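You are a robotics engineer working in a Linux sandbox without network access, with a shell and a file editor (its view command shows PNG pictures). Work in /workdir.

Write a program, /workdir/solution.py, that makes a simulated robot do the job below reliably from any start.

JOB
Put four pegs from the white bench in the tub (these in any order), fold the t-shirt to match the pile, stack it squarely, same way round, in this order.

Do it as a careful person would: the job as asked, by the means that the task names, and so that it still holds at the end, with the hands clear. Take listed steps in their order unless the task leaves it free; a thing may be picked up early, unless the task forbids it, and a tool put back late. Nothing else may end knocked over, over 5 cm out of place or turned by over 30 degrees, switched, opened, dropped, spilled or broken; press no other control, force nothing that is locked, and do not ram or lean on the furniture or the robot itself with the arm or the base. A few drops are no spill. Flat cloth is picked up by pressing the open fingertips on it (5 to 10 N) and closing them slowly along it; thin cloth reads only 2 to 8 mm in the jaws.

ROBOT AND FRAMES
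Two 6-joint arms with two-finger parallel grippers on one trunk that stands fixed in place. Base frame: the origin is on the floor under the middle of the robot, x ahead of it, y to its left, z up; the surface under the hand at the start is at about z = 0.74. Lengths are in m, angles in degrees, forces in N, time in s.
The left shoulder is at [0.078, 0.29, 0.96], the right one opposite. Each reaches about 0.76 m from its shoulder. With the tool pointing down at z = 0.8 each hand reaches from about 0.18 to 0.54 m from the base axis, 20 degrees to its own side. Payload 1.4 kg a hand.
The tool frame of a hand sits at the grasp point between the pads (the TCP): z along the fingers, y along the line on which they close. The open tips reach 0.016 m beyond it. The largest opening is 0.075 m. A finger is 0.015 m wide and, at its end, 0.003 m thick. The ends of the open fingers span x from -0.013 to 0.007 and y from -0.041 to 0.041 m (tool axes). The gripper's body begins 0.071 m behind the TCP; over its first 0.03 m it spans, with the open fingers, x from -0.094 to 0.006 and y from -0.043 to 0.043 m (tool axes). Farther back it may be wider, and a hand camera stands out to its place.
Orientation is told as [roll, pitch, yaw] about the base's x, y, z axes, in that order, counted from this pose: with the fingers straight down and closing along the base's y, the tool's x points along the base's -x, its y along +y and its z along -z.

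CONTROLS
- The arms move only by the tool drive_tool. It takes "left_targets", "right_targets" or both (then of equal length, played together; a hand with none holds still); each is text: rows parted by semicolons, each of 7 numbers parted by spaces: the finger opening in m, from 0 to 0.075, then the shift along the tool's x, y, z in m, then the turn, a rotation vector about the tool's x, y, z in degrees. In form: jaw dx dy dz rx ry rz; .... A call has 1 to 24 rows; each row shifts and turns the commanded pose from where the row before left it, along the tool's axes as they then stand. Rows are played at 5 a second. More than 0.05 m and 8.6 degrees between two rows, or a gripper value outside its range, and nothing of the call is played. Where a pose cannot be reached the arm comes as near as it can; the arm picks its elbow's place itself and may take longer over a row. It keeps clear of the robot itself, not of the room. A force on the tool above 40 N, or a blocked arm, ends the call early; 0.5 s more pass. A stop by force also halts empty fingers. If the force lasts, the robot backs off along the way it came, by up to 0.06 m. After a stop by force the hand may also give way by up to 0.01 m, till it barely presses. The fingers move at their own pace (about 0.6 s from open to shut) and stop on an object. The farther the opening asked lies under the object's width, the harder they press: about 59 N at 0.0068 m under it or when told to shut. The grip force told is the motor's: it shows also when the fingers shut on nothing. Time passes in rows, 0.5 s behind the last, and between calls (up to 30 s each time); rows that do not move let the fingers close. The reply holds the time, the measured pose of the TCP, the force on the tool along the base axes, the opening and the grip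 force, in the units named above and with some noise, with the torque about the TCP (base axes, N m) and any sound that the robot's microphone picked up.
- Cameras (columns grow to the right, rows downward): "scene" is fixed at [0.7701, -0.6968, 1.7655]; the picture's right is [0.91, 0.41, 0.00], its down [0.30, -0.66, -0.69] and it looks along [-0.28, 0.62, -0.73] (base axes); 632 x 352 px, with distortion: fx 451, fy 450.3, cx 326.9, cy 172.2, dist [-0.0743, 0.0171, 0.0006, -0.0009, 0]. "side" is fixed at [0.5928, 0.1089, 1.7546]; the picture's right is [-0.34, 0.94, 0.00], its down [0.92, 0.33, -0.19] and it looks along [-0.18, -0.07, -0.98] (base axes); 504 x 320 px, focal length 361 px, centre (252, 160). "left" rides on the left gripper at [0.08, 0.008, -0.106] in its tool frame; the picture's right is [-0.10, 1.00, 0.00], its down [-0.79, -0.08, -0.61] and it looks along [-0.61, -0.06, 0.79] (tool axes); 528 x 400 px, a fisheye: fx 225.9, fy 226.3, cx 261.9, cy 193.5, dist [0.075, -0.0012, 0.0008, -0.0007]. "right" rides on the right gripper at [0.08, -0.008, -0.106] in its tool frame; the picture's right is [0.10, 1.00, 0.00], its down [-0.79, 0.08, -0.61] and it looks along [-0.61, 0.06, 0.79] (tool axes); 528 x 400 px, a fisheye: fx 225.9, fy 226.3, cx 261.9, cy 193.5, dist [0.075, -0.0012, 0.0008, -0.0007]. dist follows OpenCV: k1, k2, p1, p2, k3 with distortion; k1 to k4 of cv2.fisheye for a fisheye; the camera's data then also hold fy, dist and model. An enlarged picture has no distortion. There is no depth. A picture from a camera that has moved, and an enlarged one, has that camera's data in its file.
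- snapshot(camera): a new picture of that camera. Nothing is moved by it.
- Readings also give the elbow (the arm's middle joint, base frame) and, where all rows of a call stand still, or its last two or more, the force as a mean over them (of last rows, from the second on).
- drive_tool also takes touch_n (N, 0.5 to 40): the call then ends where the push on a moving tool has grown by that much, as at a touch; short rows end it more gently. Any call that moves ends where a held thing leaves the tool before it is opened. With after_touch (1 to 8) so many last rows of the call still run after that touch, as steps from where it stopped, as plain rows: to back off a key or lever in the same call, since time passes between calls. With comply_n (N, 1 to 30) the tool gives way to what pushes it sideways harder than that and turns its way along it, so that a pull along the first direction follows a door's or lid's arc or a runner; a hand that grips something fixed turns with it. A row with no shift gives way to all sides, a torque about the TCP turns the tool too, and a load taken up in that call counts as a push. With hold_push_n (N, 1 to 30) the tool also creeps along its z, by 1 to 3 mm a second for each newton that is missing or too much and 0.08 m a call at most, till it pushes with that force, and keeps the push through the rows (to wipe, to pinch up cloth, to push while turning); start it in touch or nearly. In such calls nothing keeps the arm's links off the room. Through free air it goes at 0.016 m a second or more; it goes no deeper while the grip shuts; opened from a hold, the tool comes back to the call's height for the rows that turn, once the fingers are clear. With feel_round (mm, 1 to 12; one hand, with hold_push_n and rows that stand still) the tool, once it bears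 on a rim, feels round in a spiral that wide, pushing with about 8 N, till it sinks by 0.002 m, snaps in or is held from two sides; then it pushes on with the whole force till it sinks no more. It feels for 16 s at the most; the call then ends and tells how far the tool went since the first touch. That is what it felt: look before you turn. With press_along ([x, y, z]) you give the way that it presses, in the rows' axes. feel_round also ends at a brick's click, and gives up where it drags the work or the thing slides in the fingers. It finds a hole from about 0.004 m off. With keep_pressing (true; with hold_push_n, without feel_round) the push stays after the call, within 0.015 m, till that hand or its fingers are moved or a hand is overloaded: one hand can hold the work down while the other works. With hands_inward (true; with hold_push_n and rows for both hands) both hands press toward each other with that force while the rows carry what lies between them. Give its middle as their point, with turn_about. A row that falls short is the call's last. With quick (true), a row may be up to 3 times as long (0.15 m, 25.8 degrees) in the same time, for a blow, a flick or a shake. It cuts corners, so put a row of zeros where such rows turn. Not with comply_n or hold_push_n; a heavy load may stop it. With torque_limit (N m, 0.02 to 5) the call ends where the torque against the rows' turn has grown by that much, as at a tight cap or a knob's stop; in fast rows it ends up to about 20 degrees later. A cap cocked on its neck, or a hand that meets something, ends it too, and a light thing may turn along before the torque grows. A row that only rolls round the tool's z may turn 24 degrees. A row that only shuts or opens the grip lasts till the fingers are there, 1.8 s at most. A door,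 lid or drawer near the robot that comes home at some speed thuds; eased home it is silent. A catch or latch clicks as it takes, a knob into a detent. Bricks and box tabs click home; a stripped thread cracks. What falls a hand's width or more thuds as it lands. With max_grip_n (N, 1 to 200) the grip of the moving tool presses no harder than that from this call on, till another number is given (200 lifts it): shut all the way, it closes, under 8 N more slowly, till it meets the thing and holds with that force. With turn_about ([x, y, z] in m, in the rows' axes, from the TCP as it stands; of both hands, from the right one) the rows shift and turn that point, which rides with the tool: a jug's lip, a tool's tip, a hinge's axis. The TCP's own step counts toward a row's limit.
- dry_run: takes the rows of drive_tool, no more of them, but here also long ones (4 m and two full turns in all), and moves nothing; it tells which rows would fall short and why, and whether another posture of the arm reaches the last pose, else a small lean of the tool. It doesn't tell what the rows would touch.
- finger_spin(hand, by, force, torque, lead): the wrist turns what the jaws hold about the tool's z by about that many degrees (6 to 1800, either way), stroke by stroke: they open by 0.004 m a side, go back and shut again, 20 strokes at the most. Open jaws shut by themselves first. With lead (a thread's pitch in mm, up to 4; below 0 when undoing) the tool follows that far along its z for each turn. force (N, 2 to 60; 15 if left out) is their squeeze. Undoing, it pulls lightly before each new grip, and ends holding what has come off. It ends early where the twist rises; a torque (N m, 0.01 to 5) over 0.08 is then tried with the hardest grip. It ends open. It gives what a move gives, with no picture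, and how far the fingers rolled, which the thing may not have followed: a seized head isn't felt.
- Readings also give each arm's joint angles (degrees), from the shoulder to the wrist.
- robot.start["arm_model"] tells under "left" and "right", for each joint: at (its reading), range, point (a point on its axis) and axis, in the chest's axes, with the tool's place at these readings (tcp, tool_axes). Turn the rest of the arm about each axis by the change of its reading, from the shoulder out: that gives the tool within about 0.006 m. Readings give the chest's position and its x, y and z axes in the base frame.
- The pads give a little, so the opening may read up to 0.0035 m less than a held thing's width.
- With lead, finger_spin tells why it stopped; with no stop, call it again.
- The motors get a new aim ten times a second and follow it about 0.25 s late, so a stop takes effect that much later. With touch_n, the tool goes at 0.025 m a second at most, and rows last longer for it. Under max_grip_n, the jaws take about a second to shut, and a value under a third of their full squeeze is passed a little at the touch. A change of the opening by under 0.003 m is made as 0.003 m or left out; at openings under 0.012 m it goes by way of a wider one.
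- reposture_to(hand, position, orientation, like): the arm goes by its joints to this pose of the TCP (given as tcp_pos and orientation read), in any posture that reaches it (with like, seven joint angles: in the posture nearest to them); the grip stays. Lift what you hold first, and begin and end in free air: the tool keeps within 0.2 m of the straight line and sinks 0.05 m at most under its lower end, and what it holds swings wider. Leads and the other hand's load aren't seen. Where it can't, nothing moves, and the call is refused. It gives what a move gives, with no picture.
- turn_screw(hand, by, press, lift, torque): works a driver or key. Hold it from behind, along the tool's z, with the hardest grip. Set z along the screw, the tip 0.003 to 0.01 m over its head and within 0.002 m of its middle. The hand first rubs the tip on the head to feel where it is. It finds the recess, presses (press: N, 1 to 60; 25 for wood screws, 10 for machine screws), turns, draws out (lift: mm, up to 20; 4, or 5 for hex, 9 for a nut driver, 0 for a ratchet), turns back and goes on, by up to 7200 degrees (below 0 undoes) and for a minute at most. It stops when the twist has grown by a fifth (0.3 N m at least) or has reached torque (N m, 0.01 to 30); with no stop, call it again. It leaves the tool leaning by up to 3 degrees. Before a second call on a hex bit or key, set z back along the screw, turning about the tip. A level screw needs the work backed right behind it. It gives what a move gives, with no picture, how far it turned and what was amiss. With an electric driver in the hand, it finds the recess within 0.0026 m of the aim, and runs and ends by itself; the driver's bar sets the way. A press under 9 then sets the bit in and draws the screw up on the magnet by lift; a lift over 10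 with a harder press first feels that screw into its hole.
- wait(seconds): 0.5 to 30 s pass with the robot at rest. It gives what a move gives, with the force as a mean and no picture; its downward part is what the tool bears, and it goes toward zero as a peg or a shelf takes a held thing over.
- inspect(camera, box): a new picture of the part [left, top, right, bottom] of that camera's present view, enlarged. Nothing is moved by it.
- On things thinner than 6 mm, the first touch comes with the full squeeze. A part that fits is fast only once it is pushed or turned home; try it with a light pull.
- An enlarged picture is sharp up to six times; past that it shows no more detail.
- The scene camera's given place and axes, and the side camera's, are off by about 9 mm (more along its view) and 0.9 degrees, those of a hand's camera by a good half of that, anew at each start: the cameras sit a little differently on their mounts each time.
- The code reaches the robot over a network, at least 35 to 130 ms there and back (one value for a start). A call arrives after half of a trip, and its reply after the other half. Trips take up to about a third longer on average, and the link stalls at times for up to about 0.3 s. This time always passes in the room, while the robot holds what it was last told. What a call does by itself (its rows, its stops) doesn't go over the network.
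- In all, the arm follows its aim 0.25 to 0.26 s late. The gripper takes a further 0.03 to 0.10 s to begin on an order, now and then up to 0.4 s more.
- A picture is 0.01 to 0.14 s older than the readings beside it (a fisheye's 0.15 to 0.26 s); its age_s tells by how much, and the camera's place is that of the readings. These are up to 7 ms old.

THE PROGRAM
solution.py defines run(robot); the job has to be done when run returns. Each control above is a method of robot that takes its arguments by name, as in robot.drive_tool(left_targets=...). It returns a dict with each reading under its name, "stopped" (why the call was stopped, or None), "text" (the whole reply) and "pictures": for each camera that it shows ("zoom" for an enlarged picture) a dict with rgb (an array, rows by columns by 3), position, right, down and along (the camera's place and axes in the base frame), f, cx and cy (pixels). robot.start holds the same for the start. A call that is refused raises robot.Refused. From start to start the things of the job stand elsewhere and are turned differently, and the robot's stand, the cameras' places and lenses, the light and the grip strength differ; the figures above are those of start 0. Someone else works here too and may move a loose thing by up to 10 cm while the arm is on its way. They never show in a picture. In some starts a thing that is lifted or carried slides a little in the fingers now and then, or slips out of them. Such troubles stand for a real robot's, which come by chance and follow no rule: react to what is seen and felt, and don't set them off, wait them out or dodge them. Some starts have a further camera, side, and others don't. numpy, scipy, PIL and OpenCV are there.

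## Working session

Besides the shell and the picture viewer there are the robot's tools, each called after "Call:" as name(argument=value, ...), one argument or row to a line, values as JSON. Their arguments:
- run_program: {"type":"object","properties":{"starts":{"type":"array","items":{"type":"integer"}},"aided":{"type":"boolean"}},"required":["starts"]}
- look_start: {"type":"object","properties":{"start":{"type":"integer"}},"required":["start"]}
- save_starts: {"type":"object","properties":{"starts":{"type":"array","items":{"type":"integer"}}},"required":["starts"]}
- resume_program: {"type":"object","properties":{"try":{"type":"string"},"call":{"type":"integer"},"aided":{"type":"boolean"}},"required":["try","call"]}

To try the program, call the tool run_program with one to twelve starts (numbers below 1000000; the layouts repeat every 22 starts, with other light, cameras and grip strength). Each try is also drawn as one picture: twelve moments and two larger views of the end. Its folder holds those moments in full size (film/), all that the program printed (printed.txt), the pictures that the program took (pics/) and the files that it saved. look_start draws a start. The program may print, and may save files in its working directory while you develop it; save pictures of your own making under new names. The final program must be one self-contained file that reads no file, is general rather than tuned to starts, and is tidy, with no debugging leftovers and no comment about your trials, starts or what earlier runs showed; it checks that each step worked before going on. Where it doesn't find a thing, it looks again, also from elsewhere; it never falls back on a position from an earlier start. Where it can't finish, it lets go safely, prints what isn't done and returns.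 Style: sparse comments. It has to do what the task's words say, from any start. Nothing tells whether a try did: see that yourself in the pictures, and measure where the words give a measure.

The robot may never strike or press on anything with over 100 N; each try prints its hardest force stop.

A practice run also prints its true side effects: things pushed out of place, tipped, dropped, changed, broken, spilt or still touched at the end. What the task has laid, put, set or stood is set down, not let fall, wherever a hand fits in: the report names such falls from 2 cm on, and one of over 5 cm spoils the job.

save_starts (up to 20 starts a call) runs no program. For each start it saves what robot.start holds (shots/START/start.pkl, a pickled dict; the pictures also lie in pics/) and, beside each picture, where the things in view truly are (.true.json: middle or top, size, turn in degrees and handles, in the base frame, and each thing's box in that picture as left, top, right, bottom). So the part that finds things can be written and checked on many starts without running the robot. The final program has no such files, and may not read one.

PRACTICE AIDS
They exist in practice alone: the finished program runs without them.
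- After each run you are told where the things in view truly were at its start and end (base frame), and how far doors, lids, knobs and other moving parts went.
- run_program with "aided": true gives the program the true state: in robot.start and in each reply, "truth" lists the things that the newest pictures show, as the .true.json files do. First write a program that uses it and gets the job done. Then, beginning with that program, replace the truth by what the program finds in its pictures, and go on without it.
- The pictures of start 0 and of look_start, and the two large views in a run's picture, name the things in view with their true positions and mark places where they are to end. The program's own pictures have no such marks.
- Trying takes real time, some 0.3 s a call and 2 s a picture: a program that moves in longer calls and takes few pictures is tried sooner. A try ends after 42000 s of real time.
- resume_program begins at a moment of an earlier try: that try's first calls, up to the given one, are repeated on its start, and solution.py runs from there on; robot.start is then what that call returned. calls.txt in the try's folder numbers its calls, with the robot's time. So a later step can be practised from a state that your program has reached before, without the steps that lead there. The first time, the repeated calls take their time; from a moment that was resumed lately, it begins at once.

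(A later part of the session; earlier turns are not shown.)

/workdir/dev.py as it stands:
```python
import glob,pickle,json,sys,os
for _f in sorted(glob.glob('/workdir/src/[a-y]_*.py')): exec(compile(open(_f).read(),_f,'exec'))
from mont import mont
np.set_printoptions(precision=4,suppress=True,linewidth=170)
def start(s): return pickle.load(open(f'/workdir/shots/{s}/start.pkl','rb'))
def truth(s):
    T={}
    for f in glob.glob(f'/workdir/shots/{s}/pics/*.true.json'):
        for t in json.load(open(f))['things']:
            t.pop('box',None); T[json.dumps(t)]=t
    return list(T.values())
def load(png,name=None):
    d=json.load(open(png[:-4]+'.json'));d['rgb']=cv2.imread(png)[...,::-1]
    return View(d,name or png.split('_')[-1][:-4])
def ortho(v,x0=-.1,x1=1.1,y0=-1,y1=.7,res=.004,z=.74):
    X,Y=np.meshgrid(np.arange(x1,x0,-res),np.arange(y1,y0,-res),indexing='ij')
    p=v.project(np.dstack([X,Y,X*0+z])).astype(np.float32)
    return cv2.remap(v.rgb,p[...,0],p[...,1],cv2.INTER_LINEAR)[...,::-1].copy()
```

```bash
cd /workdir; for s in 1 2 11 12 14 17; do echo == $s; grep -v "stretch\|choice\|side \|truth\|pinch\b" runs/017_start$s/log.txt | tail -n 40 | cut -c1-220; done
```

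```text
== 1
[240 395s 5676] packet [0.411 0.152] 90.0 [0.093 0.105] 0.0412 0.8217
[240 395s 5676] load [-0.411 -0.051] -78.4787
[246 405s 5713] seen [['tub', array([0.486, 0.379]), -180], ['pile', array([ 0.437, -0.286]), 14]] 0.6426
[246 405s 5713] packet [0.411 0.147] 91.0 [0.1   0.105] 0.027 0.802
[246 405s 5713] load [-0.181 -0.019] -76.5208
[252 413s 5738] seen [['tub', array([0.488, 0.379]), -180], ['pile', array([ 0.437, -0.287]), 14]] 0.6417
[252 413s 5738] packet [0.412 0.146] 92.0 [0.101 0.105] 0.0246 0.7941
[252 413s 5738] load [-0.179 -0.01 ] -77.5764
[258 421s 5759] seen [['tub', array([0.486, 0.379]), -180], ['pile', array([ 0.437, -0.287]), 14]] 0.6417
[258 421s 5759] packet [0.411 0.147] 91.0 [0.1   0.105] 0.0275 0.8028
[258 421s 5759] load [-0.181 -0.019] -76.5764
[264 429s 5781] seen [['tub', array([0.488, 0.379]), 0], ['pile', array([ 0.437, -0.287]), 14]] 0.6411
[264 429s 5781] packet [0.411 0.158] 91.0 [0.089 0.106] 0.0498 0.8434
[264 429s 5781] load [-0.203 -0.018] -76.5764
[270 437s 5802] seen [['tub', array([0.486, 0.379]), -180], ['pile', array([ 0.435, -0.288]), 13]] 0.627
[270 437s 5802] packet [0.411 0.146] 91.0 [0.101 0.106] 0.0261 0.7962
[270 437s 5802] load [-0.181 -0.017] -78.0686
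[276 445s 5831] seen [['tub', array([0.488, 0.379]), 0], ['pile', array([ 0.437, -0.288]), 15]] 0.6432
[276 445s 5831] packet [0.41  0.148] 89.0 [0.097 0.105] 0.0337 0.8072
[276 445s 5831] load [-0.185 -0.035] -73.6686
[282 454s 5858] seen [['tub', array([0.486, 0.379]), -180], ['pile', array([ 0.437, -0.286]), 14]] 0.6407
[282 454s 5858] packet [0.411 0.147] 90.0 [0.098 0.105] 0.0308 0.8053
[282 454s 5858] load [-0.182 -0.026] -75.5208
[288 462s 5876] seen [['tub', array([0.488, 0.379]), 0], ['pile', array([ 0.435, -0.289]), 13]] 0.6253
[288 462s 5876] packet [0.41  0.152] 90.0 [0.093 0.105] 0.0414 0.8236
[288 462s 5876] load [-0.194 -0.025] -77.1764
[294 470s 5897] seen [['tub', array([0.486, 0.379]), 0], ['pile', array([ 0.437, -0.286]), 15]] 0.6402
[294 470s 5897] packet [0.411 0.158] 91.0 [0.089 0.106] 0.0491 0.8451
[294 470s 5897] load [-0.203 -0.018] -76.4765
[300 478s 5917] seen [['tub', array([0.488, 0.379]), 0], ['pile', array([ 0.437, -0.286]), 14]] 0.6413
[300 478s 5917] packet [0.411 0.147] 90.0 [0.098 0.105] 0.0301 0.7983
[300 478s 5917] load [-0.182 -0.026] -75.5208
[306 487s 5938] seen [['tub', array([0.486, 0.379]), -180], ['pile', array([ 0.435, -0.289]), 13]] 0.6248
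[306 487s 5938] packet [0.411 0.146] 91.0 [0.1   0.106] 0.0267 0.7954
[306 487s 5938] load [-0.181 -0.017] -78.1244
[312 496s 5957] seen [['tub', array([0.488, 0.379]), 0], ['pile', array([ 0.437, -0.286]), 15]] 0.6411
[312 496s 5957] packet [0.409 0.146] 88.0 [0.098 0.105] 0.0314 0.801
[312 496s 5957] load [-0.18  -0.043] -73.4686
[318 504s 5977] seen [['tub', array([0.486, 0.379]), 0], ['pile', array([ 0.437, -0.286]), 15]] 0.6409
[318 504s 5977] END 25 packet False 
== 2
[195 330s 4865] seen [['tub', array([0.511, 0.378]), 0], ['pile', array([ 0.534, -0.454]), 17]] 0.8731
[195 330s 4865] crease [-0.004 -0.002] 0.0044
[196 335s 4927] pinched [[0.5092, 0.2248, 0.7405], [0.498, -0.1761, 0.7363]] [0.0031, 0.0037] [8.9, 6.9]
[204 350s 5252] seen [['tub', array([0.512, 0.378]), -180], ['pile', array([ 0.532, -0.456]), 18]] 0.8641
[205 355s 5331] pinched [[0.484, 0.2338, 0.7403], [0.5069, -0.1709, 0.7367]] [0.0047, 0.0031] [8.3, 7.3]
[213 366s 5564] seen [['tub', array([0.511, 0.378]), 0], ['pile', array([ 0.534, -0.456]), 18]] 0.8683
[213 366s 5564] crease [-0.005  0.003] 0.003
[214 371s 5633] pinched [[0.4906, 0.2277, 0.7402], [0.4879, -0.1756, 0.7366]] [0.004, 0.0037] [8.6, 8.4]
[222 381s 5844] seen [['tub', array([0.512, 0.378]), -180], ['pile', array([ 0.532, -0.456]), 19]] 0.868
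[222 381s 5844] crease [-0.025  0.007] 0.0048
[222 381s 5845] either [1.1193]
[223 387s 5893] pinched [[0.5251, 0.235, 0.7401], [0.6192, -0.0923, 0.7398]] [0.0031, 0.0034] [6.9, 8.0]
[229 393s 5967] seen [['tub', array([0.511, 0.378]), 0], ['pile', array([ 0.532, -0.456]), 19]] 0.8677
[229 393s 5967] strip [0.389 0.022] 91.0 [0.226 0.099] 0.0143 0.9788
[229 393s 5967] either [2.3595, 3.86]
[229 393s 5967] swing 0.0
[231 403s 6081] pinched [[0.3198, -0.1905, 0.7423], [0.467, -0.1889, 0.7387]] [0.0031, 0.0025] [5.9, 7.5]
[237 411s 6392] seen [['tub', array([0.512, 0.378]), -180], ['pile', array([ 0.532, -0.454]), 18]] 0.8707
[237 411s 6392] packet [0.385 0.145] 94.0 [0.099 0.106] 0.0279 0.8083
[237 411s 6392] load [-0.356 -0.106] -75.8887
[243 420s 6437] seen [['tub', array([0.511, 0.378]), 0], ['pile', array([ 0.454, -0.163]), 25]] 0.8644
[243 420s 6437] packet [0.384 0.146] 94.0 [0.099 0.107] 0.0285 0.8096
[243 420s 6437] load [-0.06  -0.048] -69.4887
[243 420s 6437] turn 6.0997 [ 0.402 -0.106] 94.0
[249 430s 6689] seen [['tub', array([0.512, 0.378]), -180], ['pile', array([ 0.498, -0.11 ]), 47]] 0.7333
[249 430s 6689] packet [0.37  0.143] 83.0 [0.104 0.103] 0.0295 0.8058
[249 430s 6689] load [ 0.021 -0.158] -35.6887
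[255 437s 6768] seen [['tub', array([0.511, 0.378]), 0], ['pile', array([ 0.454, -0.146]), 57]] 0.7895
[255 437s 6768] packet [0.369 0.146] 84.0 [0.101 0.106] 0.0201 0.815
[255 437s 6768] load [-0.027 -0.115] -27.0887
[255 437s 6768] turn 0.2911 [ 0.343 -0.106] 84.0
[261 446s 6954] seen [['tub', array([0.512, 0.378]), -180], ['pile', array([ 0.454, -0.135]), 55]] 0.8037
[261 446s 6954] packet [0.353 0.154] 67.0 [0.097 0.104] 0.0297 0.8312
[261 446s 6954] load [ 0.024 -0.206] -12.4887
[267 454s 7124] seen [['tub', array([0.511, 0.378]), 0], ['pile', array([ 0.401, -0.125]), 51]] 0.5855
[267 454s 7124] packet [0.362 0.113] 51.0 [0.117 0.051] 0.1189 0.8185
[267 454s 7124] load [ 0.109 -0.18 ] -0.4378
[269 462s 7352]   > heard: thud, thud
[273 462s 7360] seen [['tub', array([0.512, 0.378]), -180], ['pile', array([ 0.316, -0.077]), 62]] 0.7412
[273 462s 7360] END 21 packet False 
== 11
[181 308s 4181] strip [0.393 0.022] 90.0 [0.229 0.099] 0.0104 0.9734
[181 308s 4181] either [1.5664, 4.2387]
[181 308s 4181] swing 0.0
[183 316s 4252] pinched [[0.3193, -0.1848, 0.7451], [0.4608, -0.1972, 0.7407]] [0.0037, 0.0021] [4.7, 6.2]
[189 328s 4790] seen [['tub', array([0.483, 0.376]), 0], ['pile', array([ 0.471, -0.604]), 0]] 0.8592
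[189 328s 4790] packet [0.392 0.167] 93.0 [0.079 0.1  ] 0.0689 0.8304
[189 328s 4790] load [-0.542 -0.039] -93.3016
[195 339s 4839] seen [['tub', array([0.483, 0.374]), 0], ['pile', array([ 0.438, -0.121]), -2]] 0.8438
[195 339s 4839] packet [0.392 0.167] 93.0 [0.078 0.1  ] 0.0703 0.8322
[195 339s 4839] load [-0.059 -0.031] -95.3016
[195 339s 4839] turn 13.8749 [ 0.404 -0.063] 93.0
[201 350s 4999] seen [['tub', array([0.483, 0.376]), -180], ['pile', array([0.32 , 0.171]), 55]] 0.7883
[201 350s 4999] packet [ 0.521 -0.028] 66.0 [0.079 0.1  ] 0.0768 0.8334
[201 350s 4999] load [0.332 0.265] -10.8056
[207 360s 5249] seen [['tub', array([0.483, 0.374]), 0], ['pile', array([ 0.53 , -0.091]), 86]] 0.6517
[207 360s 5249] packet [ 0.32  -0.083] 90.0 [0.113 0.08 ] 0.0202 0.9721
[207 360s 5249] load [ 0.258 -0.21 ] -3.9115
[213 369s 5422] seen [['tub', array([0.483, 0.376]), 0], ['pile', array([ 0.341, -0.368]), 53]] 0.581
[213 369s 5422] packet [ 0.309 -0.086] 53.0 [0.064 0.094] 0.2089 0.9971
[213 369s 5422] load [ 0.011 -0.196] 0.1801
[215 376s 5538]   > right hand out of reach, approached as far as the arm can: row 7 (row 7: the arm would meet the robot's body; short by 0.027 m and 0.0 degrees)
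[215 376s 5538] FAIL a movement was stopped (out of reach)
[216 378s 5598]   > right hand out of reach, approached as far as the arm can: row 5 (row 5: the arm would meet the robot's body; short by 0.026 m and 0.0 degrees)
[222 381s 5704] seen [['tub', array([0.483, 0.374]), -180], ['pile', array([ 0.341, -0.368]), 53]] 0.4532
[222 381s 5704] packet [ 0.243 -0.137] 94.0 [0.091 0.052] 0.18 0.9889
[222 381s 5704] load [ 0.006 -0.081] -40.8199
[228 389s 5908] seen [['tub', array([0.483, 0.374]), -180], ['pile', array([ 0.341, -0.368]), 53]] 0.3211
[228 389s 5908] packet [ 0.246 -0.136] 94.0 [0.09  0.055] 0.1799 0.9858
[228 389s 5908] load [ 0.005 -0.079] -40.8199
[234 397s 6094] seen [['tub', array([0.483, 0.376]), 0], ['pile', array([ 0.341, -0.368]), 53]] 0.322
[234 397s 6094] packet [ 0.244 -0.133] 93.0 [0.092 0.054] 0.1742 0.9848
[234 397s 6094] load [ 0.005 -0.085] -39.8199
[240 405s 6566] seen [['tub', array([0.483, 0.374]), 0], ['pile', array([ 0.341, -0.368]), 53]] 0.3209
[240 405s 6566] packet [ 0.246 -0.136] 94.0 [0.091 0.055] 0.1793 0.9845
[240 405s 6566] load [ 0.006 -0.078] -40.8199
[246 413s 6932] seen [['tub', array([0.483, 0.376]), -180], ['pile', array([ 0.341, -0.368]), 53]] 0.3209
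[246 413s 6932] packet [ 0.246 -0.136] 94.0 [0.091 0.055] 0.1784 0.9837
[246 413s 6932] load [ 0.006 -0.079] -40.8199
[252 421s 7317] seen [['tub', array([0.483, 0.374]), -180], ['pile', array([ 0.341, -0.368]), 53]] 0.3228
[252 421s 7317] END 20 packet False 
== 12
[190 306s 4066] pinched [[0.5919, 0.2242, 0.7403], [0.6543, -0.0909, 0.7415]] [0.0023, 0.0032] [6.1, 5.0]
[195 316s 4239] seen [['tub', array([0.482, 0.38 ]), 0], ['pile', array([ 0.508, -0.422]), -25]] 0.8611
[195 316s 4239] strip [0.442 0.02 ] 88.0 [0.226 0.1  ] 0.018 0.9791
[195 316s 4239] either [3.5868, 4.4529]
[195 316s 4239] swing 0.0
[196 322s 4375] pinched [[0.3623, -0.1924, 0.7474], [0.508, -0.1936, 0.741]] [0.0023, 0.0029] [6.5, 6.0]
[202 330s 4677] seen [['tub', array([0.482, 0.38 ]), -180], ['pile', array([ 0.512, -0.422]), -25]] 0.8139
[202 330s 4677] packet [0.445 0.151] 93.0 [0.093 0.109] 0.0363 0.8036
[202 330s 4677] load [-0.33  -0.037] -118.4744
[208 339s 4719] seen [['tub', array([0.482, 0.38 ]), 0], ['pile', array([ 0.46 , -0.152]), -26]] 0.845
[208 339s 4719] packet [0.445 0.149] 93.0 [0.095 0.109] 0.0329 0.7986
[208 339s 4719] load [-0.053  0.001] -119.2744
[208 339s 4719] turn 35.0371 [ 0.458 -0.099] 93.0
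[214 350s 4881] seen [['tub', array([0.483, 0.38 ]), 0], ['pile', array([ 0.515, -0.101]), 97]] 0.5718
[214 350s 4881] packet [0.422 0.157] 76.0 [0.097 0.106] 0.0371 0.8047
[214 350s 4881] load [ 0.022 -0.153] 21.4
[220 357s 4951] seen [['tub', array([0.483, 0.38 ]), 0], ['pile', array([ 0.476, -0.125]), 59]] 0.7468
[220 357s 4951] packet [0.422 0.16 ] 76.0 [0.094 0.108] 0.0321 0.8078
[220 357s 4951] load [-0.017 -0.121] -17.3219
[226 365s 5048] seen [['tub', array([0.483, 0.38 ]), 0], ['pile', array([ 0.378, -0.08 ]), 58]] 0.761
[226 365s 5048] packet [0.42  0.189] 67.0 [0.074 0.104] 0.0633 0.8603
[226 365s 5048] load [-0.036 -0.066] -9.1219
[232 372s 5145] seen [['tub', array([0.48 , 0.377]), 0], ['pile', array([ 0.333, -0.032]), 58]] 0.726
[232 372s 5145] packet [0.412 0.221] 50.0 [0.075 0.106] 0.0628 0.8559
[232 372s 5145] load [-0.017 -0.102] 7.8781
[234 380s 5299]   > heard: thud, thud, thud
[238 380s 5305] seen [['tub', array([0.479, 0.377]), 0], ['pile', array([0.353, 0.229]), 27]] 0.742
[238 380s 5305] FAIL Traceback (most recent call last):
  File "solution.py", line 1864, in run
    elif S.stage=='packet': K.load(S.packet() or squared(Shape(B.grid,B.shirt),90))
                                   ~~~~~~~~^^
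  File "solution.py", line 1640, in packet
    box = squared(Shape(self.bench.grid, self.bench.shirt), 90)
                  ~~~~~^^^^^^^^^^^^^^^^^^^^^^^^^^^^^^^^^^^
  File "solution.py", line 1265, in __init__
    self.cells, self.area = grid.xy[mask], mask.sum() * grid.step ** 2
                                           ^^^^^^^^
AttributeError: 'NoneType' object has no attribute 'sum'

[238 380s 5305] END 16 packet False 
== 14
[217 337s 3352] packet [0.401 0.156] 90.0 [0.108 0.106] 0.0088 0.9657
[217 337s 3352] load [-0.294 -0.037] -116.0468
[223 346s 3382] seen [['tub', array([0.535, 0.392]), 90], ['pile', array([ 0.437, -0.399]), -26]] 0.6436
[223 346s 3382] packet [0.401 0.156] 90.0 [0.107 0.106] 0.0088 0.9675
[223 346s 3382] load [-0.295 -0.036] -116.0468
[229 355s 3412] seen [['tub', array([0.533, 0.392]), 90], ['pile', array([ 0.437, -0.399]), -26]] 0.6417
[229 355s 3412] packet [0.401 0.156] 90.0 [0.108 0.106] 0.0086 0.9663
[229 355s 3412] load [-0.294 -0.037] -116.0468
[235 363s 3440] seen [['tub', array([0.535, 0.392]), 90], ['pile', array([ 0.437, -0.399]), -26]] 0.6413
[235 363s 3440] packet [0.401 0.156] 90.0 [0.108 0.106] 0.0088 0.9682
[235 363s 3440] load [-0.294 -0.037] -116.0468
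[241 372s 3473] seen [['tub', array([0.533, 0.392]), 90], ['pile', array([ 0.437, -0.399]), -27]] 0.6384
[241 372s 3473] packet [0.401 0.156] 90.0 [0.108 0.106] 0.0088 0.966
[241 372s 3473] load [-0.294 -0.037] -116.8468
[247 380s 3501] seen [['tub', array([0.535, 0.392]), 90], ['pile', array([ 0.437, -0.399]), -26]] 0.6396
[247 380s 3501] packet [0.401 0.156] 90.0 [0.108 0.106] 0.0088 0.9682
[247 380s 3501] load [-0.294 -0.037] -116.0468
[253 389s 3526] seen [['tub', array([0.533, 0.392]), 90], ['pile', array([ 0.437, -0.399]), -26]] 0.6415
[253 389s 3526] packet [0.401 0.156] 90.0 [0.107 0.106] 0.0088 0.9709
[253 389s 3526] load [-0.294 -0.037] -116.0468
[259 398s 3546] seen [['tub', array([0.535, 0.392]), 90], ['pile', array([ 0.437, -0.399]), -26]] 0.6396
[259 398s 3546] packet [0.401 0.156] 90.0 [0.108 0.106] 0.0087 0.9653
[259 398s 3546] load [-0.293 -0.037] -116.0468
[265 406s 3565] seen [['tub', array([0.533, 0.392]), 90], ['pile', array([ 0.437, -0.399]), -27]] 0.6397
[265 406s 3565] packet [0.401 0.156] 90.0 [0.108 0.106] 0.0088 0.9678
[265 406s 3565] load [-0.294 -0.037] -116.8468
[271 415s 3583] seen [['tub', array([0.535, 0.392]), 90], ['pile', array([ 0.437, -0.399]), -27]] 0.6396
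[271 415s 3583] packet [0.401 0.156] 90.0 [0.108 0.106] 0.0088 0.9672
[271 415s 3583] load [-0.294 -0.037] -116.8468
[277 423s 3601] seen [['tub', array([0.533, 0.392]), 90], ['pile', array([ 0.437, -0.399]), -27]] 0.6395
[277 423s 3601] packet [0.401 0.156] 90.0 [0.108 0.106] 0.0089 0.9679
[277 423s 3601] load [-0.294 -0.037] -116.8468
[283 432s 3621] seen [['tub', array([0.535, 0.392]), 90], ['pile', array([ 0.437, -0.399]), -26]] 0.6399
[283 432s 3621] packet [0.4   0.156] 90.0 [0.108 0.106] 0.0089 0.9695
[283 432s 3621] load [-0.294 -0.037] -116.0468
[289 440s 3640] seen [['tub', array([0.533, 0.392]), 90], ['pile', array([ 0.437, -0.399]), -26]] 0.6403
[289 440s 3640] packet [0.401 0.156] 90.0 [0.108 0.106] 0.0082 0.964
[289 440s 3640] load [-0.294 -0.037] -116.0468
[295 449s 3660] seen [['tub', array([0.535, 0.392]), 90], ['pile', array([ 0.437, -0.399]), -27]] 0.6398
[295 449s 3660] END 25 packet False 
== 17
[245 408s 6385] load [-0.472  0.006] -83.3812
[251 418s 6431] seen [['tub', array([0.429, 0.379]), 90], ['pile', array([ 0.433, -0.172]), 4]] 0.7028
[251 418s 6431] packet [0.386 0.153] 94.0 [0.105 0.101] 0.0159 0.9767
[251 418s 6431] load [-0.07  -0.024] -89.7812
[251 418s 6431] turn 13.6805 [ 0.404 -0.104] 94.0
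[257 428s 6588] seen [['tub', array([0.429, 0.378]), 90], ['pile', array([ 0.543, -0.112]), 46]] 0.6104
[257 428s 6588] packet [0.386 0.151] 94.0 [0.106 0.101] 0.0149 0.9702
[257 428s 6588] load [-0.015 -0.138] -47.7599
[263 436s 6624] seen [['tub', array([0.429, 0.381]), 90], ['pile', array([0.388, 0.15 ]), 95]] 0.7782
[263 436s 6624] packet [ 0.499 -0.209] 111.0 [0.118 0.078] 0.0863 0.8217
[263 436s 6624] load [ 0.645 -0.025] -15.5205
[269 447s 7001] seen [['tub', array([0.427, 0.379]), 90], ['pile', array([0.388, 0.15 ]), 95]] 0.4845
[269 447s 7001] packet [ 0.548 -0.495] 77.0 [0.04  0.088] 0.2523 0.7791
[269 447s 7001] load [0.785 0.3  ] 18.4795
[276 461s 7139] seen [['tub', array([0.429, 0.379]), 90], ['pile', array([ 0.582, -0.353]), 106]] 0.5964
[276 461s 7139] packet [ 0.634 -0.669] 57.0 [0.096 0.101] 0.0797 0.7997
[276 461s 7139] load [0.486 0.216] 49.2145
[276 461s 7139] FAIL the pile cannot be reached
[280 461s 7145] seen [['tub', array([0.427, 0.379]), 90], ['pile', array([ 0.582, -0.353]), 106]] 0.6046
[280 461s 7145] packet [ 0.636 -0.666] 59.0 [0.093 0.1  ] 0.0843 0.7954
[280 461s 7145] load [0.486 0.207] 47.2145
[280 461s 7145] FAIL the pile cannot be reached
[284 461s 7152] seen [['tub', array([0.429, 0.379]), 90], ['pile', array([ 0.582, -0.355]), 106]] 0.5997
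[284 461s 7152] packet [ 0.636 -0.669] 57.0 [0.097 0.102] 0.0798 0.8027
[284 461s 7152] load [0.484 0.216] 48.9214
[284 461s 7152] FAIL the pile cannot be reached
[288 461s 7158] seen [['tub', array([0.427, 0.379]), 90], ['pile', array([ 0.582, -0.355]), 106]] 0.6033
[288 461s 7158] packet [ 0.635 -0.669] 57.0 [0.097 0.102] 0.0796 0.8019
[288 461s 7158] load [0.485 0.215] 48.9214
[288 461s 7158] FAIL the pile cannot be reached
[292 461s 7165] seen [['tub', array([0.429, 0.379]), 90], ['pile', array([ 0.582, -0.355]), 106]] 0.6008
[292 461s 7165] packet [ 0.637 -0.669] 57.0 [0.096 0.101] 0.0802 0.8032
[292 461s 7165] load [0.483 0.217] 48.9214
[292 461s 7165] FAIL the pile cannot be reached
[296 461s 7171] seen [['tub', array([0.427, 0.379]), 90], ['pile', array([ 0.582, -0.355]), 106]] 0.6047
[296 461s 7171] packet [ 0.637 -0.669] 57.0 [0.097 0.1  ] 0.0812 0.8074
[296 461s 7171] load [0.483 0.217] 48.9214
[296 461s 7171] FAIL the pile cannot be reached
[300 461s 7177] seen [['tub', array([0.429, 0.379]), 90], ['pile', array([ 0.582, -0.355]), 106]] 0.6027
[300 461s 7177] END 25 packet False 
```

```bash
cd /workdir; cat src/j_stack.py src/h_hold.py; cat show.py
```

```text
# ---------------------------------------------------------------- stacking

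PACKET_THICKNESS = 0.025
PILE_GAP = 0.035
# A pushed pile follows the fingers best when a point this far ahead of its middle runs straight ahead.
PUSH_PIVOT = 0.07


def turning_place(berth):
    """Where the pile's corners clear the packet, and a hand fits between the pile and the trunk."""
    return np.array([max(berth.origin[0], 0.44), berth.origin[1] - 0.04])


class Stack:
    """Brings the pile up to the packet, slides the packet onto it, and takes the pile back to its place."""

    def __init__(self, bench):
        self.bench, self.body = bench, bench.body
        self.home = None
        self.laid = False

    def load(self, packet):
        """One step toward having the packet on the pile."""
        pile, frame = self.bench.pile, packet.frame
        berth = Frame(frame.world([-packet.half[0] - PILE_GAP - PILE_HALF[0], 0]), frame.yaw)
        askew = abs(wrap(berth.yaw - pile.yaw))
        goal = turning_place(berth) if askew > 20 else berth.origin
        log("load", berth.local(pile.origin), wrap(pile.yaw - berth.yaw))  #DEV
        if askew > 7 and norm(goal - pile.origin) < 0.05:
            self.turn_pile(berth if askew > 20 else Frame(pile.origin, berth.yaw))
        elif (abs(berth.axes @ (goal - pile.origin)) > [0.025, 0.018]).any():
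            self.draw_pile(goal)
        else:
            self.slide_packet(packet)

    def take_back(self):
        """One step toward having the pile in its place."""
        pile, home = self.bench.pile, self.home
        if abs(wrap(pile.yaw - home.yaw)) > 45:
            yaw = home.yaw + np.clip(wrap(heading(home.origin - pile.origin) + 90 - home.yaw), -25, 25)
            self.turn_pile(Frame(turning_place(pile), yaw))
        else:
            self.push_home()

    def draw_pile(self, goal):
        """Slides the bare pile with the fingertips pressed on its middle."""
        pile = self.bench.pile
        self.home = self.home or pile
        self.body.room.boxes.pop("pile", None)
        steps = [(0, 0.07), (0, 0.014), (0, -0.002), (0.5, -0.002), (1, -0.002), (1, 0.07)]
        shift = goal - pile.origin + 0.01 * unit(goal - pile.origin)
        plan = self.body.plan({"right": [Station(at(pile.origin + share * shift, PILE_TOP + up), 0, LEVEL, STIFF)
                                         for share, up in steps]}, OPEN)
        if not plan:
            raise Failure("the pile cannot be reached")
        draw([pile.origin, goal], "draw", self.bench)  #DEV
        self.bench.pile_goal = Frame(goal, pile.yaw)
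        move = Move(self.body).begin(plan, OPEN).take(plan, 1, speed=0.2).take(plan, 2, speed=0.045).press(["right"], V.get("drag", 7), 2)
        move.take(plan, 3, 4, speed=0.15).pause(1).press(["right"], 0).take(plan, 5, speed=0.2).park().play()

    def turning(self, goal, side, gap=0.03):
        """A plan for turning the pile by pushing near two opposite corners."""
        pile, spin, paths = self.bench.pile, wrap(goal.yaw - self.bench.pile.yaw), {}
        steps = [(0, gap, 0.11), (0, gap, 0.01), *((share, 0.007, 0.01) for share in np.linspace(0, 1, 5)),
                 (1, gap, 0.014), (1, 1.5 * gap, 0.11)]
        for hand, yaw in zip(HANDS, pile.yaw + 90 * side + np.array([0, 180])):
            paths[hand] = []
            for share, off, up in steps:
                frame = Frame(pile.origin + share * (goal.origin - pile.origin), yaw + share * spin)
                spot = frame.world([-PILE_HALF[side % 2] - off, np.sign(spin) * (0.03 - PILE_HALF[1 - side % 2])])
                out = self.body.arm[hand].bearing(spot)
                paths[hand].append(Station(at(spot, BENCH + up), out + 15 * way(2 * (frame.yaw - out))[1],
                                           SUPPLE, STIFF, 25 * frame.axes[0]))
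        crossed = any(abs(swivel([paths[h][k].tip for h in HANDS])) > 100 for k in (0, -1))
        return None if crossed else self.body.plan(paths, 0.004)

    def turn_pile(self, goal):
        self.body.room.boxes.pop("pile", None)
        plan = next(filter(None, (cheapest(self.turning(goal, side, gap) for side in range(4)) for gap in (0.03, 0.018))), None)
        if not plan:
            raise Failure("the pile cannot be turned")
        log("turn", plan.cost, goal.origin, goal.yaw)  #DEV
        draw(goal.world(corners_of(PILE_HALF))); draw([tip_of(p)[:2] for p in plan.poses["left"]])  #DEV
        draw([tip_of(p)[:2] for p in plan.poses["right"]], "turn", self.bench)  #DEV
        self.bench.pile_goal = goal
        move = Move(self.body).begin(plan, 0.004).take(plan, 1, speed=0.17).take(plan, 2, speed=0.05)
        move.take(plan, 3, -3, speed=0.1).pause(1).take(plan, -2, -1, speed=0.2).park().play()

    def slide_packet(self, packet):
        """Draws the packet by its fold up over the pile's collar end; it never hangs, so it stays folded."""
        frame, pile = packet.frame, self.bench.pile
        grips = Shape(self.bench.grid, self.bench.shirt).end_grips(packet)
        end = V.get("end", 0.028) - PILE_HALF[0]
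        course = [at(frame.world(grips - [0.005, 0]), BENCH + 0.055)]
        course += [at(pile.world(grips * [0, 1.03] + [along, 0]), PILE_TOP + up)
                   for along, up in ((PILE_HALF[0], 0.04), (end + 0.07, 0.036), (end, 0.02))]
        draw(frame.world(corners_of(packet.half))); draw(frame.world(grips), "carry", self.bench)  #DEV
        hold = either_way(self.body, [Pinch(point, frame.yaw + 180 - side * V.get("splay", 0)) for point, side in zip(frame.world(grips), (1, -1))], course, V.get("swipe", 0), firm=SQUARE, jaw=0.048)
        hold.pinch()
        self.laid, self.bench.pile_top = True, PILE_TOP + PACKET_THICKNESS
        hold.release(hold.lift().take(hold.plan, 0, -3, speed=0.15), hold.plan)

    def is_home(self, tolerance):
        corners = corners_of(PILE_HALF)
        return not self.home or abs(self.home.local(self.bench.pile.world(corners)) - corners).max() < tolerance

    def pushing(self, side):
        """A plan for pushing on one side of the pile with both fingertips, along a curve that ends at its place."""
        pile, home = (Frame(frame.origin, frame.yaw + 90 * side) for frame in (self.bench.pile, self.home))
        first, spin = pile.world([PUSH_PIVOT, 0]), wrap(home.yaw - pile.yaw)
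        short = 0.03 if norm(home.origin - pile.origin) > 0.12 else 0
        shift = home.world([PUSH_PIVOT - short, 0]) - first
        aside = wrap(heading(shift) - pile.yaw - spin / 2)
        drift, most = np.clip(aside, -8, 8), min(45, 150 * norm(shift))
        share = np.linspace(0, 1, 3 + int(norm(shift) / 0.06))
        yaws = pile.yaw + spin * share + np.clip((aside - drift) * np.pi / 2, -most, most) * np.sin(np.pi * share)
        track = np.vstack([[0, 0], np.cumsum(way((yaws[1:] + yaws[:-1]) / 2 + drift), 0)])
        track = first + track * (shift @ home.axes[0]) / (track[-1] @ home.axes[0])
        steps = [(0, 0.04, 0.11), (0, 0.035, 0.012)] + [(k, 0.004, 0.012) for k in range(len(track))] + [(-1, 0.035, 0.02), (-1, 0.045, 0.11)]
        return self.body.plan({"right": [
            Station(at(track[k] - way(yaws[k]) * (PUSH_PIVOT + PILE_HALF[side % 2] + off), BENCH + up), yaws[k],
                    SUPPLE if up > 0.1 else (0.6, 0.08, 0.6), STIFF, 32 * way(yaws[k])) for k, off, up in steps]}, OPEN)

    def push_home(self):
        pile = self.bench.pile
        self.body.room.boxes.pop("pile", None)
        for side in np.argsort(-way(90 * np.arange(4)) @ pile.local(self.home.origin))[:2]:
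            plan = self.pushing(side)
            log("push", side, plan and plan.cost, self.home.local(pile.origin), pile.yaw - self.home.yaw)  #DEV
            if priced(plan, 0, 60):
                draw(self.home.world(corners_of(PILE_HALF)))  #DEV
                draw([tip_of(pose)[:2] for pose in plan.poses["right"]], "push", self.bench)  #DEV
                self.bench.pile_goal = self.home
                return Move(self.body).begin(plan, OPEN).take(plan, 1, speed=0.17).take(plan, 2, speed=0.05) \
                    .take(plan, 3, -3, speed=0.1).pause(1).take(plan, -2, -1, speed=0.2).park().play()
        raise Failure("the pile cannot be pushed back to its place")
# ---------------------------------------------------------------- holding cloth

ARM_LENGTH = 0.732
PINCH_JAW = 0.042
PINCH_DEPTH = 0.002
PINCH_PRESS = 5.0
CLOTH_READS = 0.0012


class Miss(Failure):
    """A step failed before it had changed anything."""


def swivel(pair):
    """How far the line between the two hands is turned from straight across."""
    return wrap(heading(pair[0] - pair[1]) - 90)


def abreast(xy, z, span, turned=0.0):
    """Places for the two hands on either side of a point."""
    return at(np.asarray(xy) + np.outer([0.5, -0.5], span * way(90 + turned)), np.asarray(z, float))


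def outstretched(body, y, z):
    """The farthest places ahead at which the two hands can hold cloth."""
    bases, (offset, height) = np.array([body.arm[h].base for h in HANDS]), body.arm["left"].shoulder
    radius = offset + np.sqrt(ARM_LENGTH ** 2 - (z - height) ** 2)
    return at(np.c_[bases[:, 0] + np.sqrt(radius ** 2 - (y - bases[:, 1]) ** 2), y], z)


def arc(first, last, height, count=6):
    """A course over a bow of this height."""
    angles = np.linspace(0, np.pi, count + 1)[1:]
    return [first + (last - first) * (1 - np.cos(a)) / 2 + np.outer(height, UP) * np.sin(a) for a in angles]


def leaving(course, wipe=0.0):
    """Adds the way off the cloth; a level stroke first wipes the pinched edge flat."""
    step = at(wipe, 0.004) if np.any(wipe) else UP * 0.05
    return [*course, course[-1] + step, course[-1] + step + UP * 0.08]


class Hold:
    """Both hands' pinch on the cloth. A course lists pairs of places for the left and the right fingertips."""

    def __init__(self, body, pinches, course, firm=LEVEL, floor=BENCH, jaw=PINCH_JAW):
        points, outward = (np.array(column, float) for column in zip(*pinches))
        self.body, self.jaw, self.twist, self.plan = body, jaw, outward - 90 - swivel(points), None
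        for ahead, flips in ((course[-1:], (0, 180)), (course, (0,))):
            closing = way(self.twist + 90 + swivel(points))
            spots = points + closing * jaw / 2 * np.clip(1.5 * (closing * way(outward)).sum(1, keepdims=True), -1, 1)
            steps = [(at(spots, floor + 0.11), LOOSE, SUPPLE), (at(spots, floor + 0.026), LOOSE, STIFF),
                     (at(spots, floor - PINCH_DEPTH), firm, RIGID), (at(points, floor - PINCH_DEPTH), LOOSE, RIGID)]
            plan = self.through(steps + [(pair, LOOSE, SUPPLE) for pair in ahead], jaw, flips)
            if not plan:
                return
            self.twist = np.array([yaw_of(plan.poses[h][2]) for h in HANDS]) - swivel(points)
        self.approach, self.plan = (Plan(plan.cost, {h: plan.poses[h][part] for h in HANDS}) for part in np.s_[:4, 4:])

    def through(self, steps, jaw, flips=(0,)):
        return self.body.plan({h: [Station(pair[i], self.twist[i] + swivel(pair), firm, tie) for pair, firm, tie in steps]
                               for i, h in enumerate(HANDS)}, jaw, flips)

    def onward(self, course):
        """A plan for a further course, from where the hands are."""
        plan = self.through([(pair, LOOSE, SUPPLE) for pair in course], 0.03)
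        if not plan:
            raise Failure("the hands cannot carry the cloth there")
        return plan

    def tips(self):
        return np.array([self.body.tip(h) for h in HANDS])

    def gripping(self):
        return min(self.body.width(h) for h in HANDS) > CLOTH_READS

    def pinch(self):
        """Presses the inner finger on the cloth, and sweeps the edge up against it with the outer one."""
        plan = self.approach
        move = Move(self.body).begin(plan, self.jaw).take(plan, 1, speed=0.25).take(plan, 2, speed=0.07)
        move.pause(1).press(HANDS, V.get("press", PINCH_PRESS) + self.body.urge, 2).take(plan, 3, speed=0.028, jaw=0).play()
        log("pinched", self.tips().tolist(), [self.body.width(h) for h in HANDS], [self.body.force(h)[2] for h in HANDS])  #DEV
        held("pinch")  #DEV
        if not self.gripping():
            self.body.urge = min(self.body.urge + 1.5, 4.5)
            raise Miss("the fingers missed the cloth")

    def lift(self):
        return Move(self.body).press(HANDS, 0)

    def release(self, move, plan):
        """Ends a movement by opening the fingers and leaving by the last two stations of its plan."""
        move.pause(1).grip(HANDS, 0.028, 2).pause(1).take(plan, -2, speed=0.14).take(plan, -1, speed=0.3).park().play()


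def either_way(body, pinches, course, wipe, **manner):
    """The hold for a course, with the hands whichever way round suits the arms better."""
    course = np.array(leaving(course, wipe * unit((course[-1] - course[0])[:, :2])))
    holds = [Hold(body, pinches[::order], list(course[:, ::order]), **manner)
             for order in (1, -1) if abs(swivel(course[0, ::order])) < 125]
    log("either", [hold.plan and hold.plan.cost for hold in holds])  #DEV
    holds = [hold for hold in holds if hold.plan]
    if not holds:
        raise Failure("the hands cannot both reach the cloth there")
    return min(holds, key=lambda hold: hold.plan.cost)
# usage: show.py dir... [res=] [cols=] [only=labels] [cam=]
exec(open('/workdir/dev.py').read())
def log(*a): pass
def steps(d):
    out=[]
    with open(d+'/steps.pkl','rb') as f:
        while True:
            try: s=pickle.load(f)
            except Exception: return out
            S=[]
            for v in s['sights']:
                o=Sight.__new__(Sight);o.__dict__.update(v);h,w=o.rgb.shape[:2];o.masks={'clear':np.unpackbits(v['clear'])[:h*w].reshape(h,w).astype(np.float32)}
                patch=o.project(at(Grid((0.3,-0.65),(0.8,0.4),0.02).xy,BENCH));patch=o.rgb[tuple(patch[o.inside(patch)].astype(int).T[::-1])];patch=patch if len(patch)>20 else o.rgb[::8,::8].reshape(-1,3)
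                o.white=np.median(patch[patch.min(1)>=np.percentile(patch.min(1),80)],0);o.colour=np.moveaxis(o.rgb/np.float32(np.maximum(o.white,1)),-1,0);S.append(o)
            s['sights']=S;out.append(s)
def top(s,box=(.17,.85,-.36,.38),res=.004,z=.75,cam=None,lines=True):
    X,Y=np.meshgrid(np.arange(box[1],box[0],-res),np.arange(box[3],box[2],-res),indexing='ij');im=np.zeros(X.shape+(3,),np.uint8)
    for v in s['sights'][::-1]:
        if cam and v.name!=cam: continue
        p=v.project(np.dstack([X,Y,X*0+z])).astype(np.float32);m=cv2.remap(v.masks['clear'],p,None,1)>(.5 if not cam else -1)
        im[m]=np.clip(cv2.remap(v.rgb,p,None,cv2.INTER_CUBIC)[m]/v.white*235,0,255)[:,::-1]
    px=lambda p:np.int32((np.array([box[1],box[3]])-np.array(p)[:,:2])[:,::-1]/res)
    if lines:
        for l in s['lines']: cv2.polylines(im,[px(l)],len(l)==4 or len(l)>30,(0,255,255) if len(l)==2 else(0,0,255))
        if s.get('pile'): cv2.polylines(im,[px(Frame(*s['pile']).world(corners_of(PILE_HALF)))],True,(255,0,0))
    return im
if __name__=='__main__':
    K=dict(res=.004,cols=10,only=None,cam=None,box=(.17,.85,-.36,.38),z=.75,lines=True);K.update({a.split('=')[0]:eval(a.split('=')[1]) for a in sys.argv[1:] if '=' in a});ims=[];L=[]
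    for d in [a for a in sys.argv[1:] if '=' not in a]:
        for s in steps(d):
            if 'pile' not in s or K['only'] and s['label'] not in K['only']: continue
            b=K['box']
            if s['label']=='push' or s['label']=='end' and s['outline'] is None: b=(b[0],b[1],s['pile'][0][1]-(b[3]-b[2])/2,s['pile'][0][1]+(b[3]-b[2])/2)
            ims.append(top(s,b,K['res'],K['z'],K['cam'],K['lines']));L.append(d.rstrip('/').split('/')[-1].split('start')[-1]+' '+s['label'])
    mont(ims,K['cols'],'/workdir/v/a.png',L)
```

```bash
cd /workdir; export OPENBLAS_NUM_THREADS=1; python3 show.py runs/017_start1 runs/017_start2 runs/017_start4 runs/017_start5 res=.0045 cols=11 "only=['any','hem','over','under','fold','end']" && cp v/a.png v/a1.png; python3 show.py runs/017_start9 runs/017_start11 runs/017_start12 runs/017_start14 res=.0045 cols=11 "only=['any','hem','over','under','fold','end']" && cp v/a.png v/a2.png; python3 show.py runs/017_start15 runs/017_start17 runs/017_start20 runs/017_start21 res=.0045 cols=11 "only=['any','hem','over','under','fold','end']" && cp v/a.png v/a3.png
```

```text
(no output)
```

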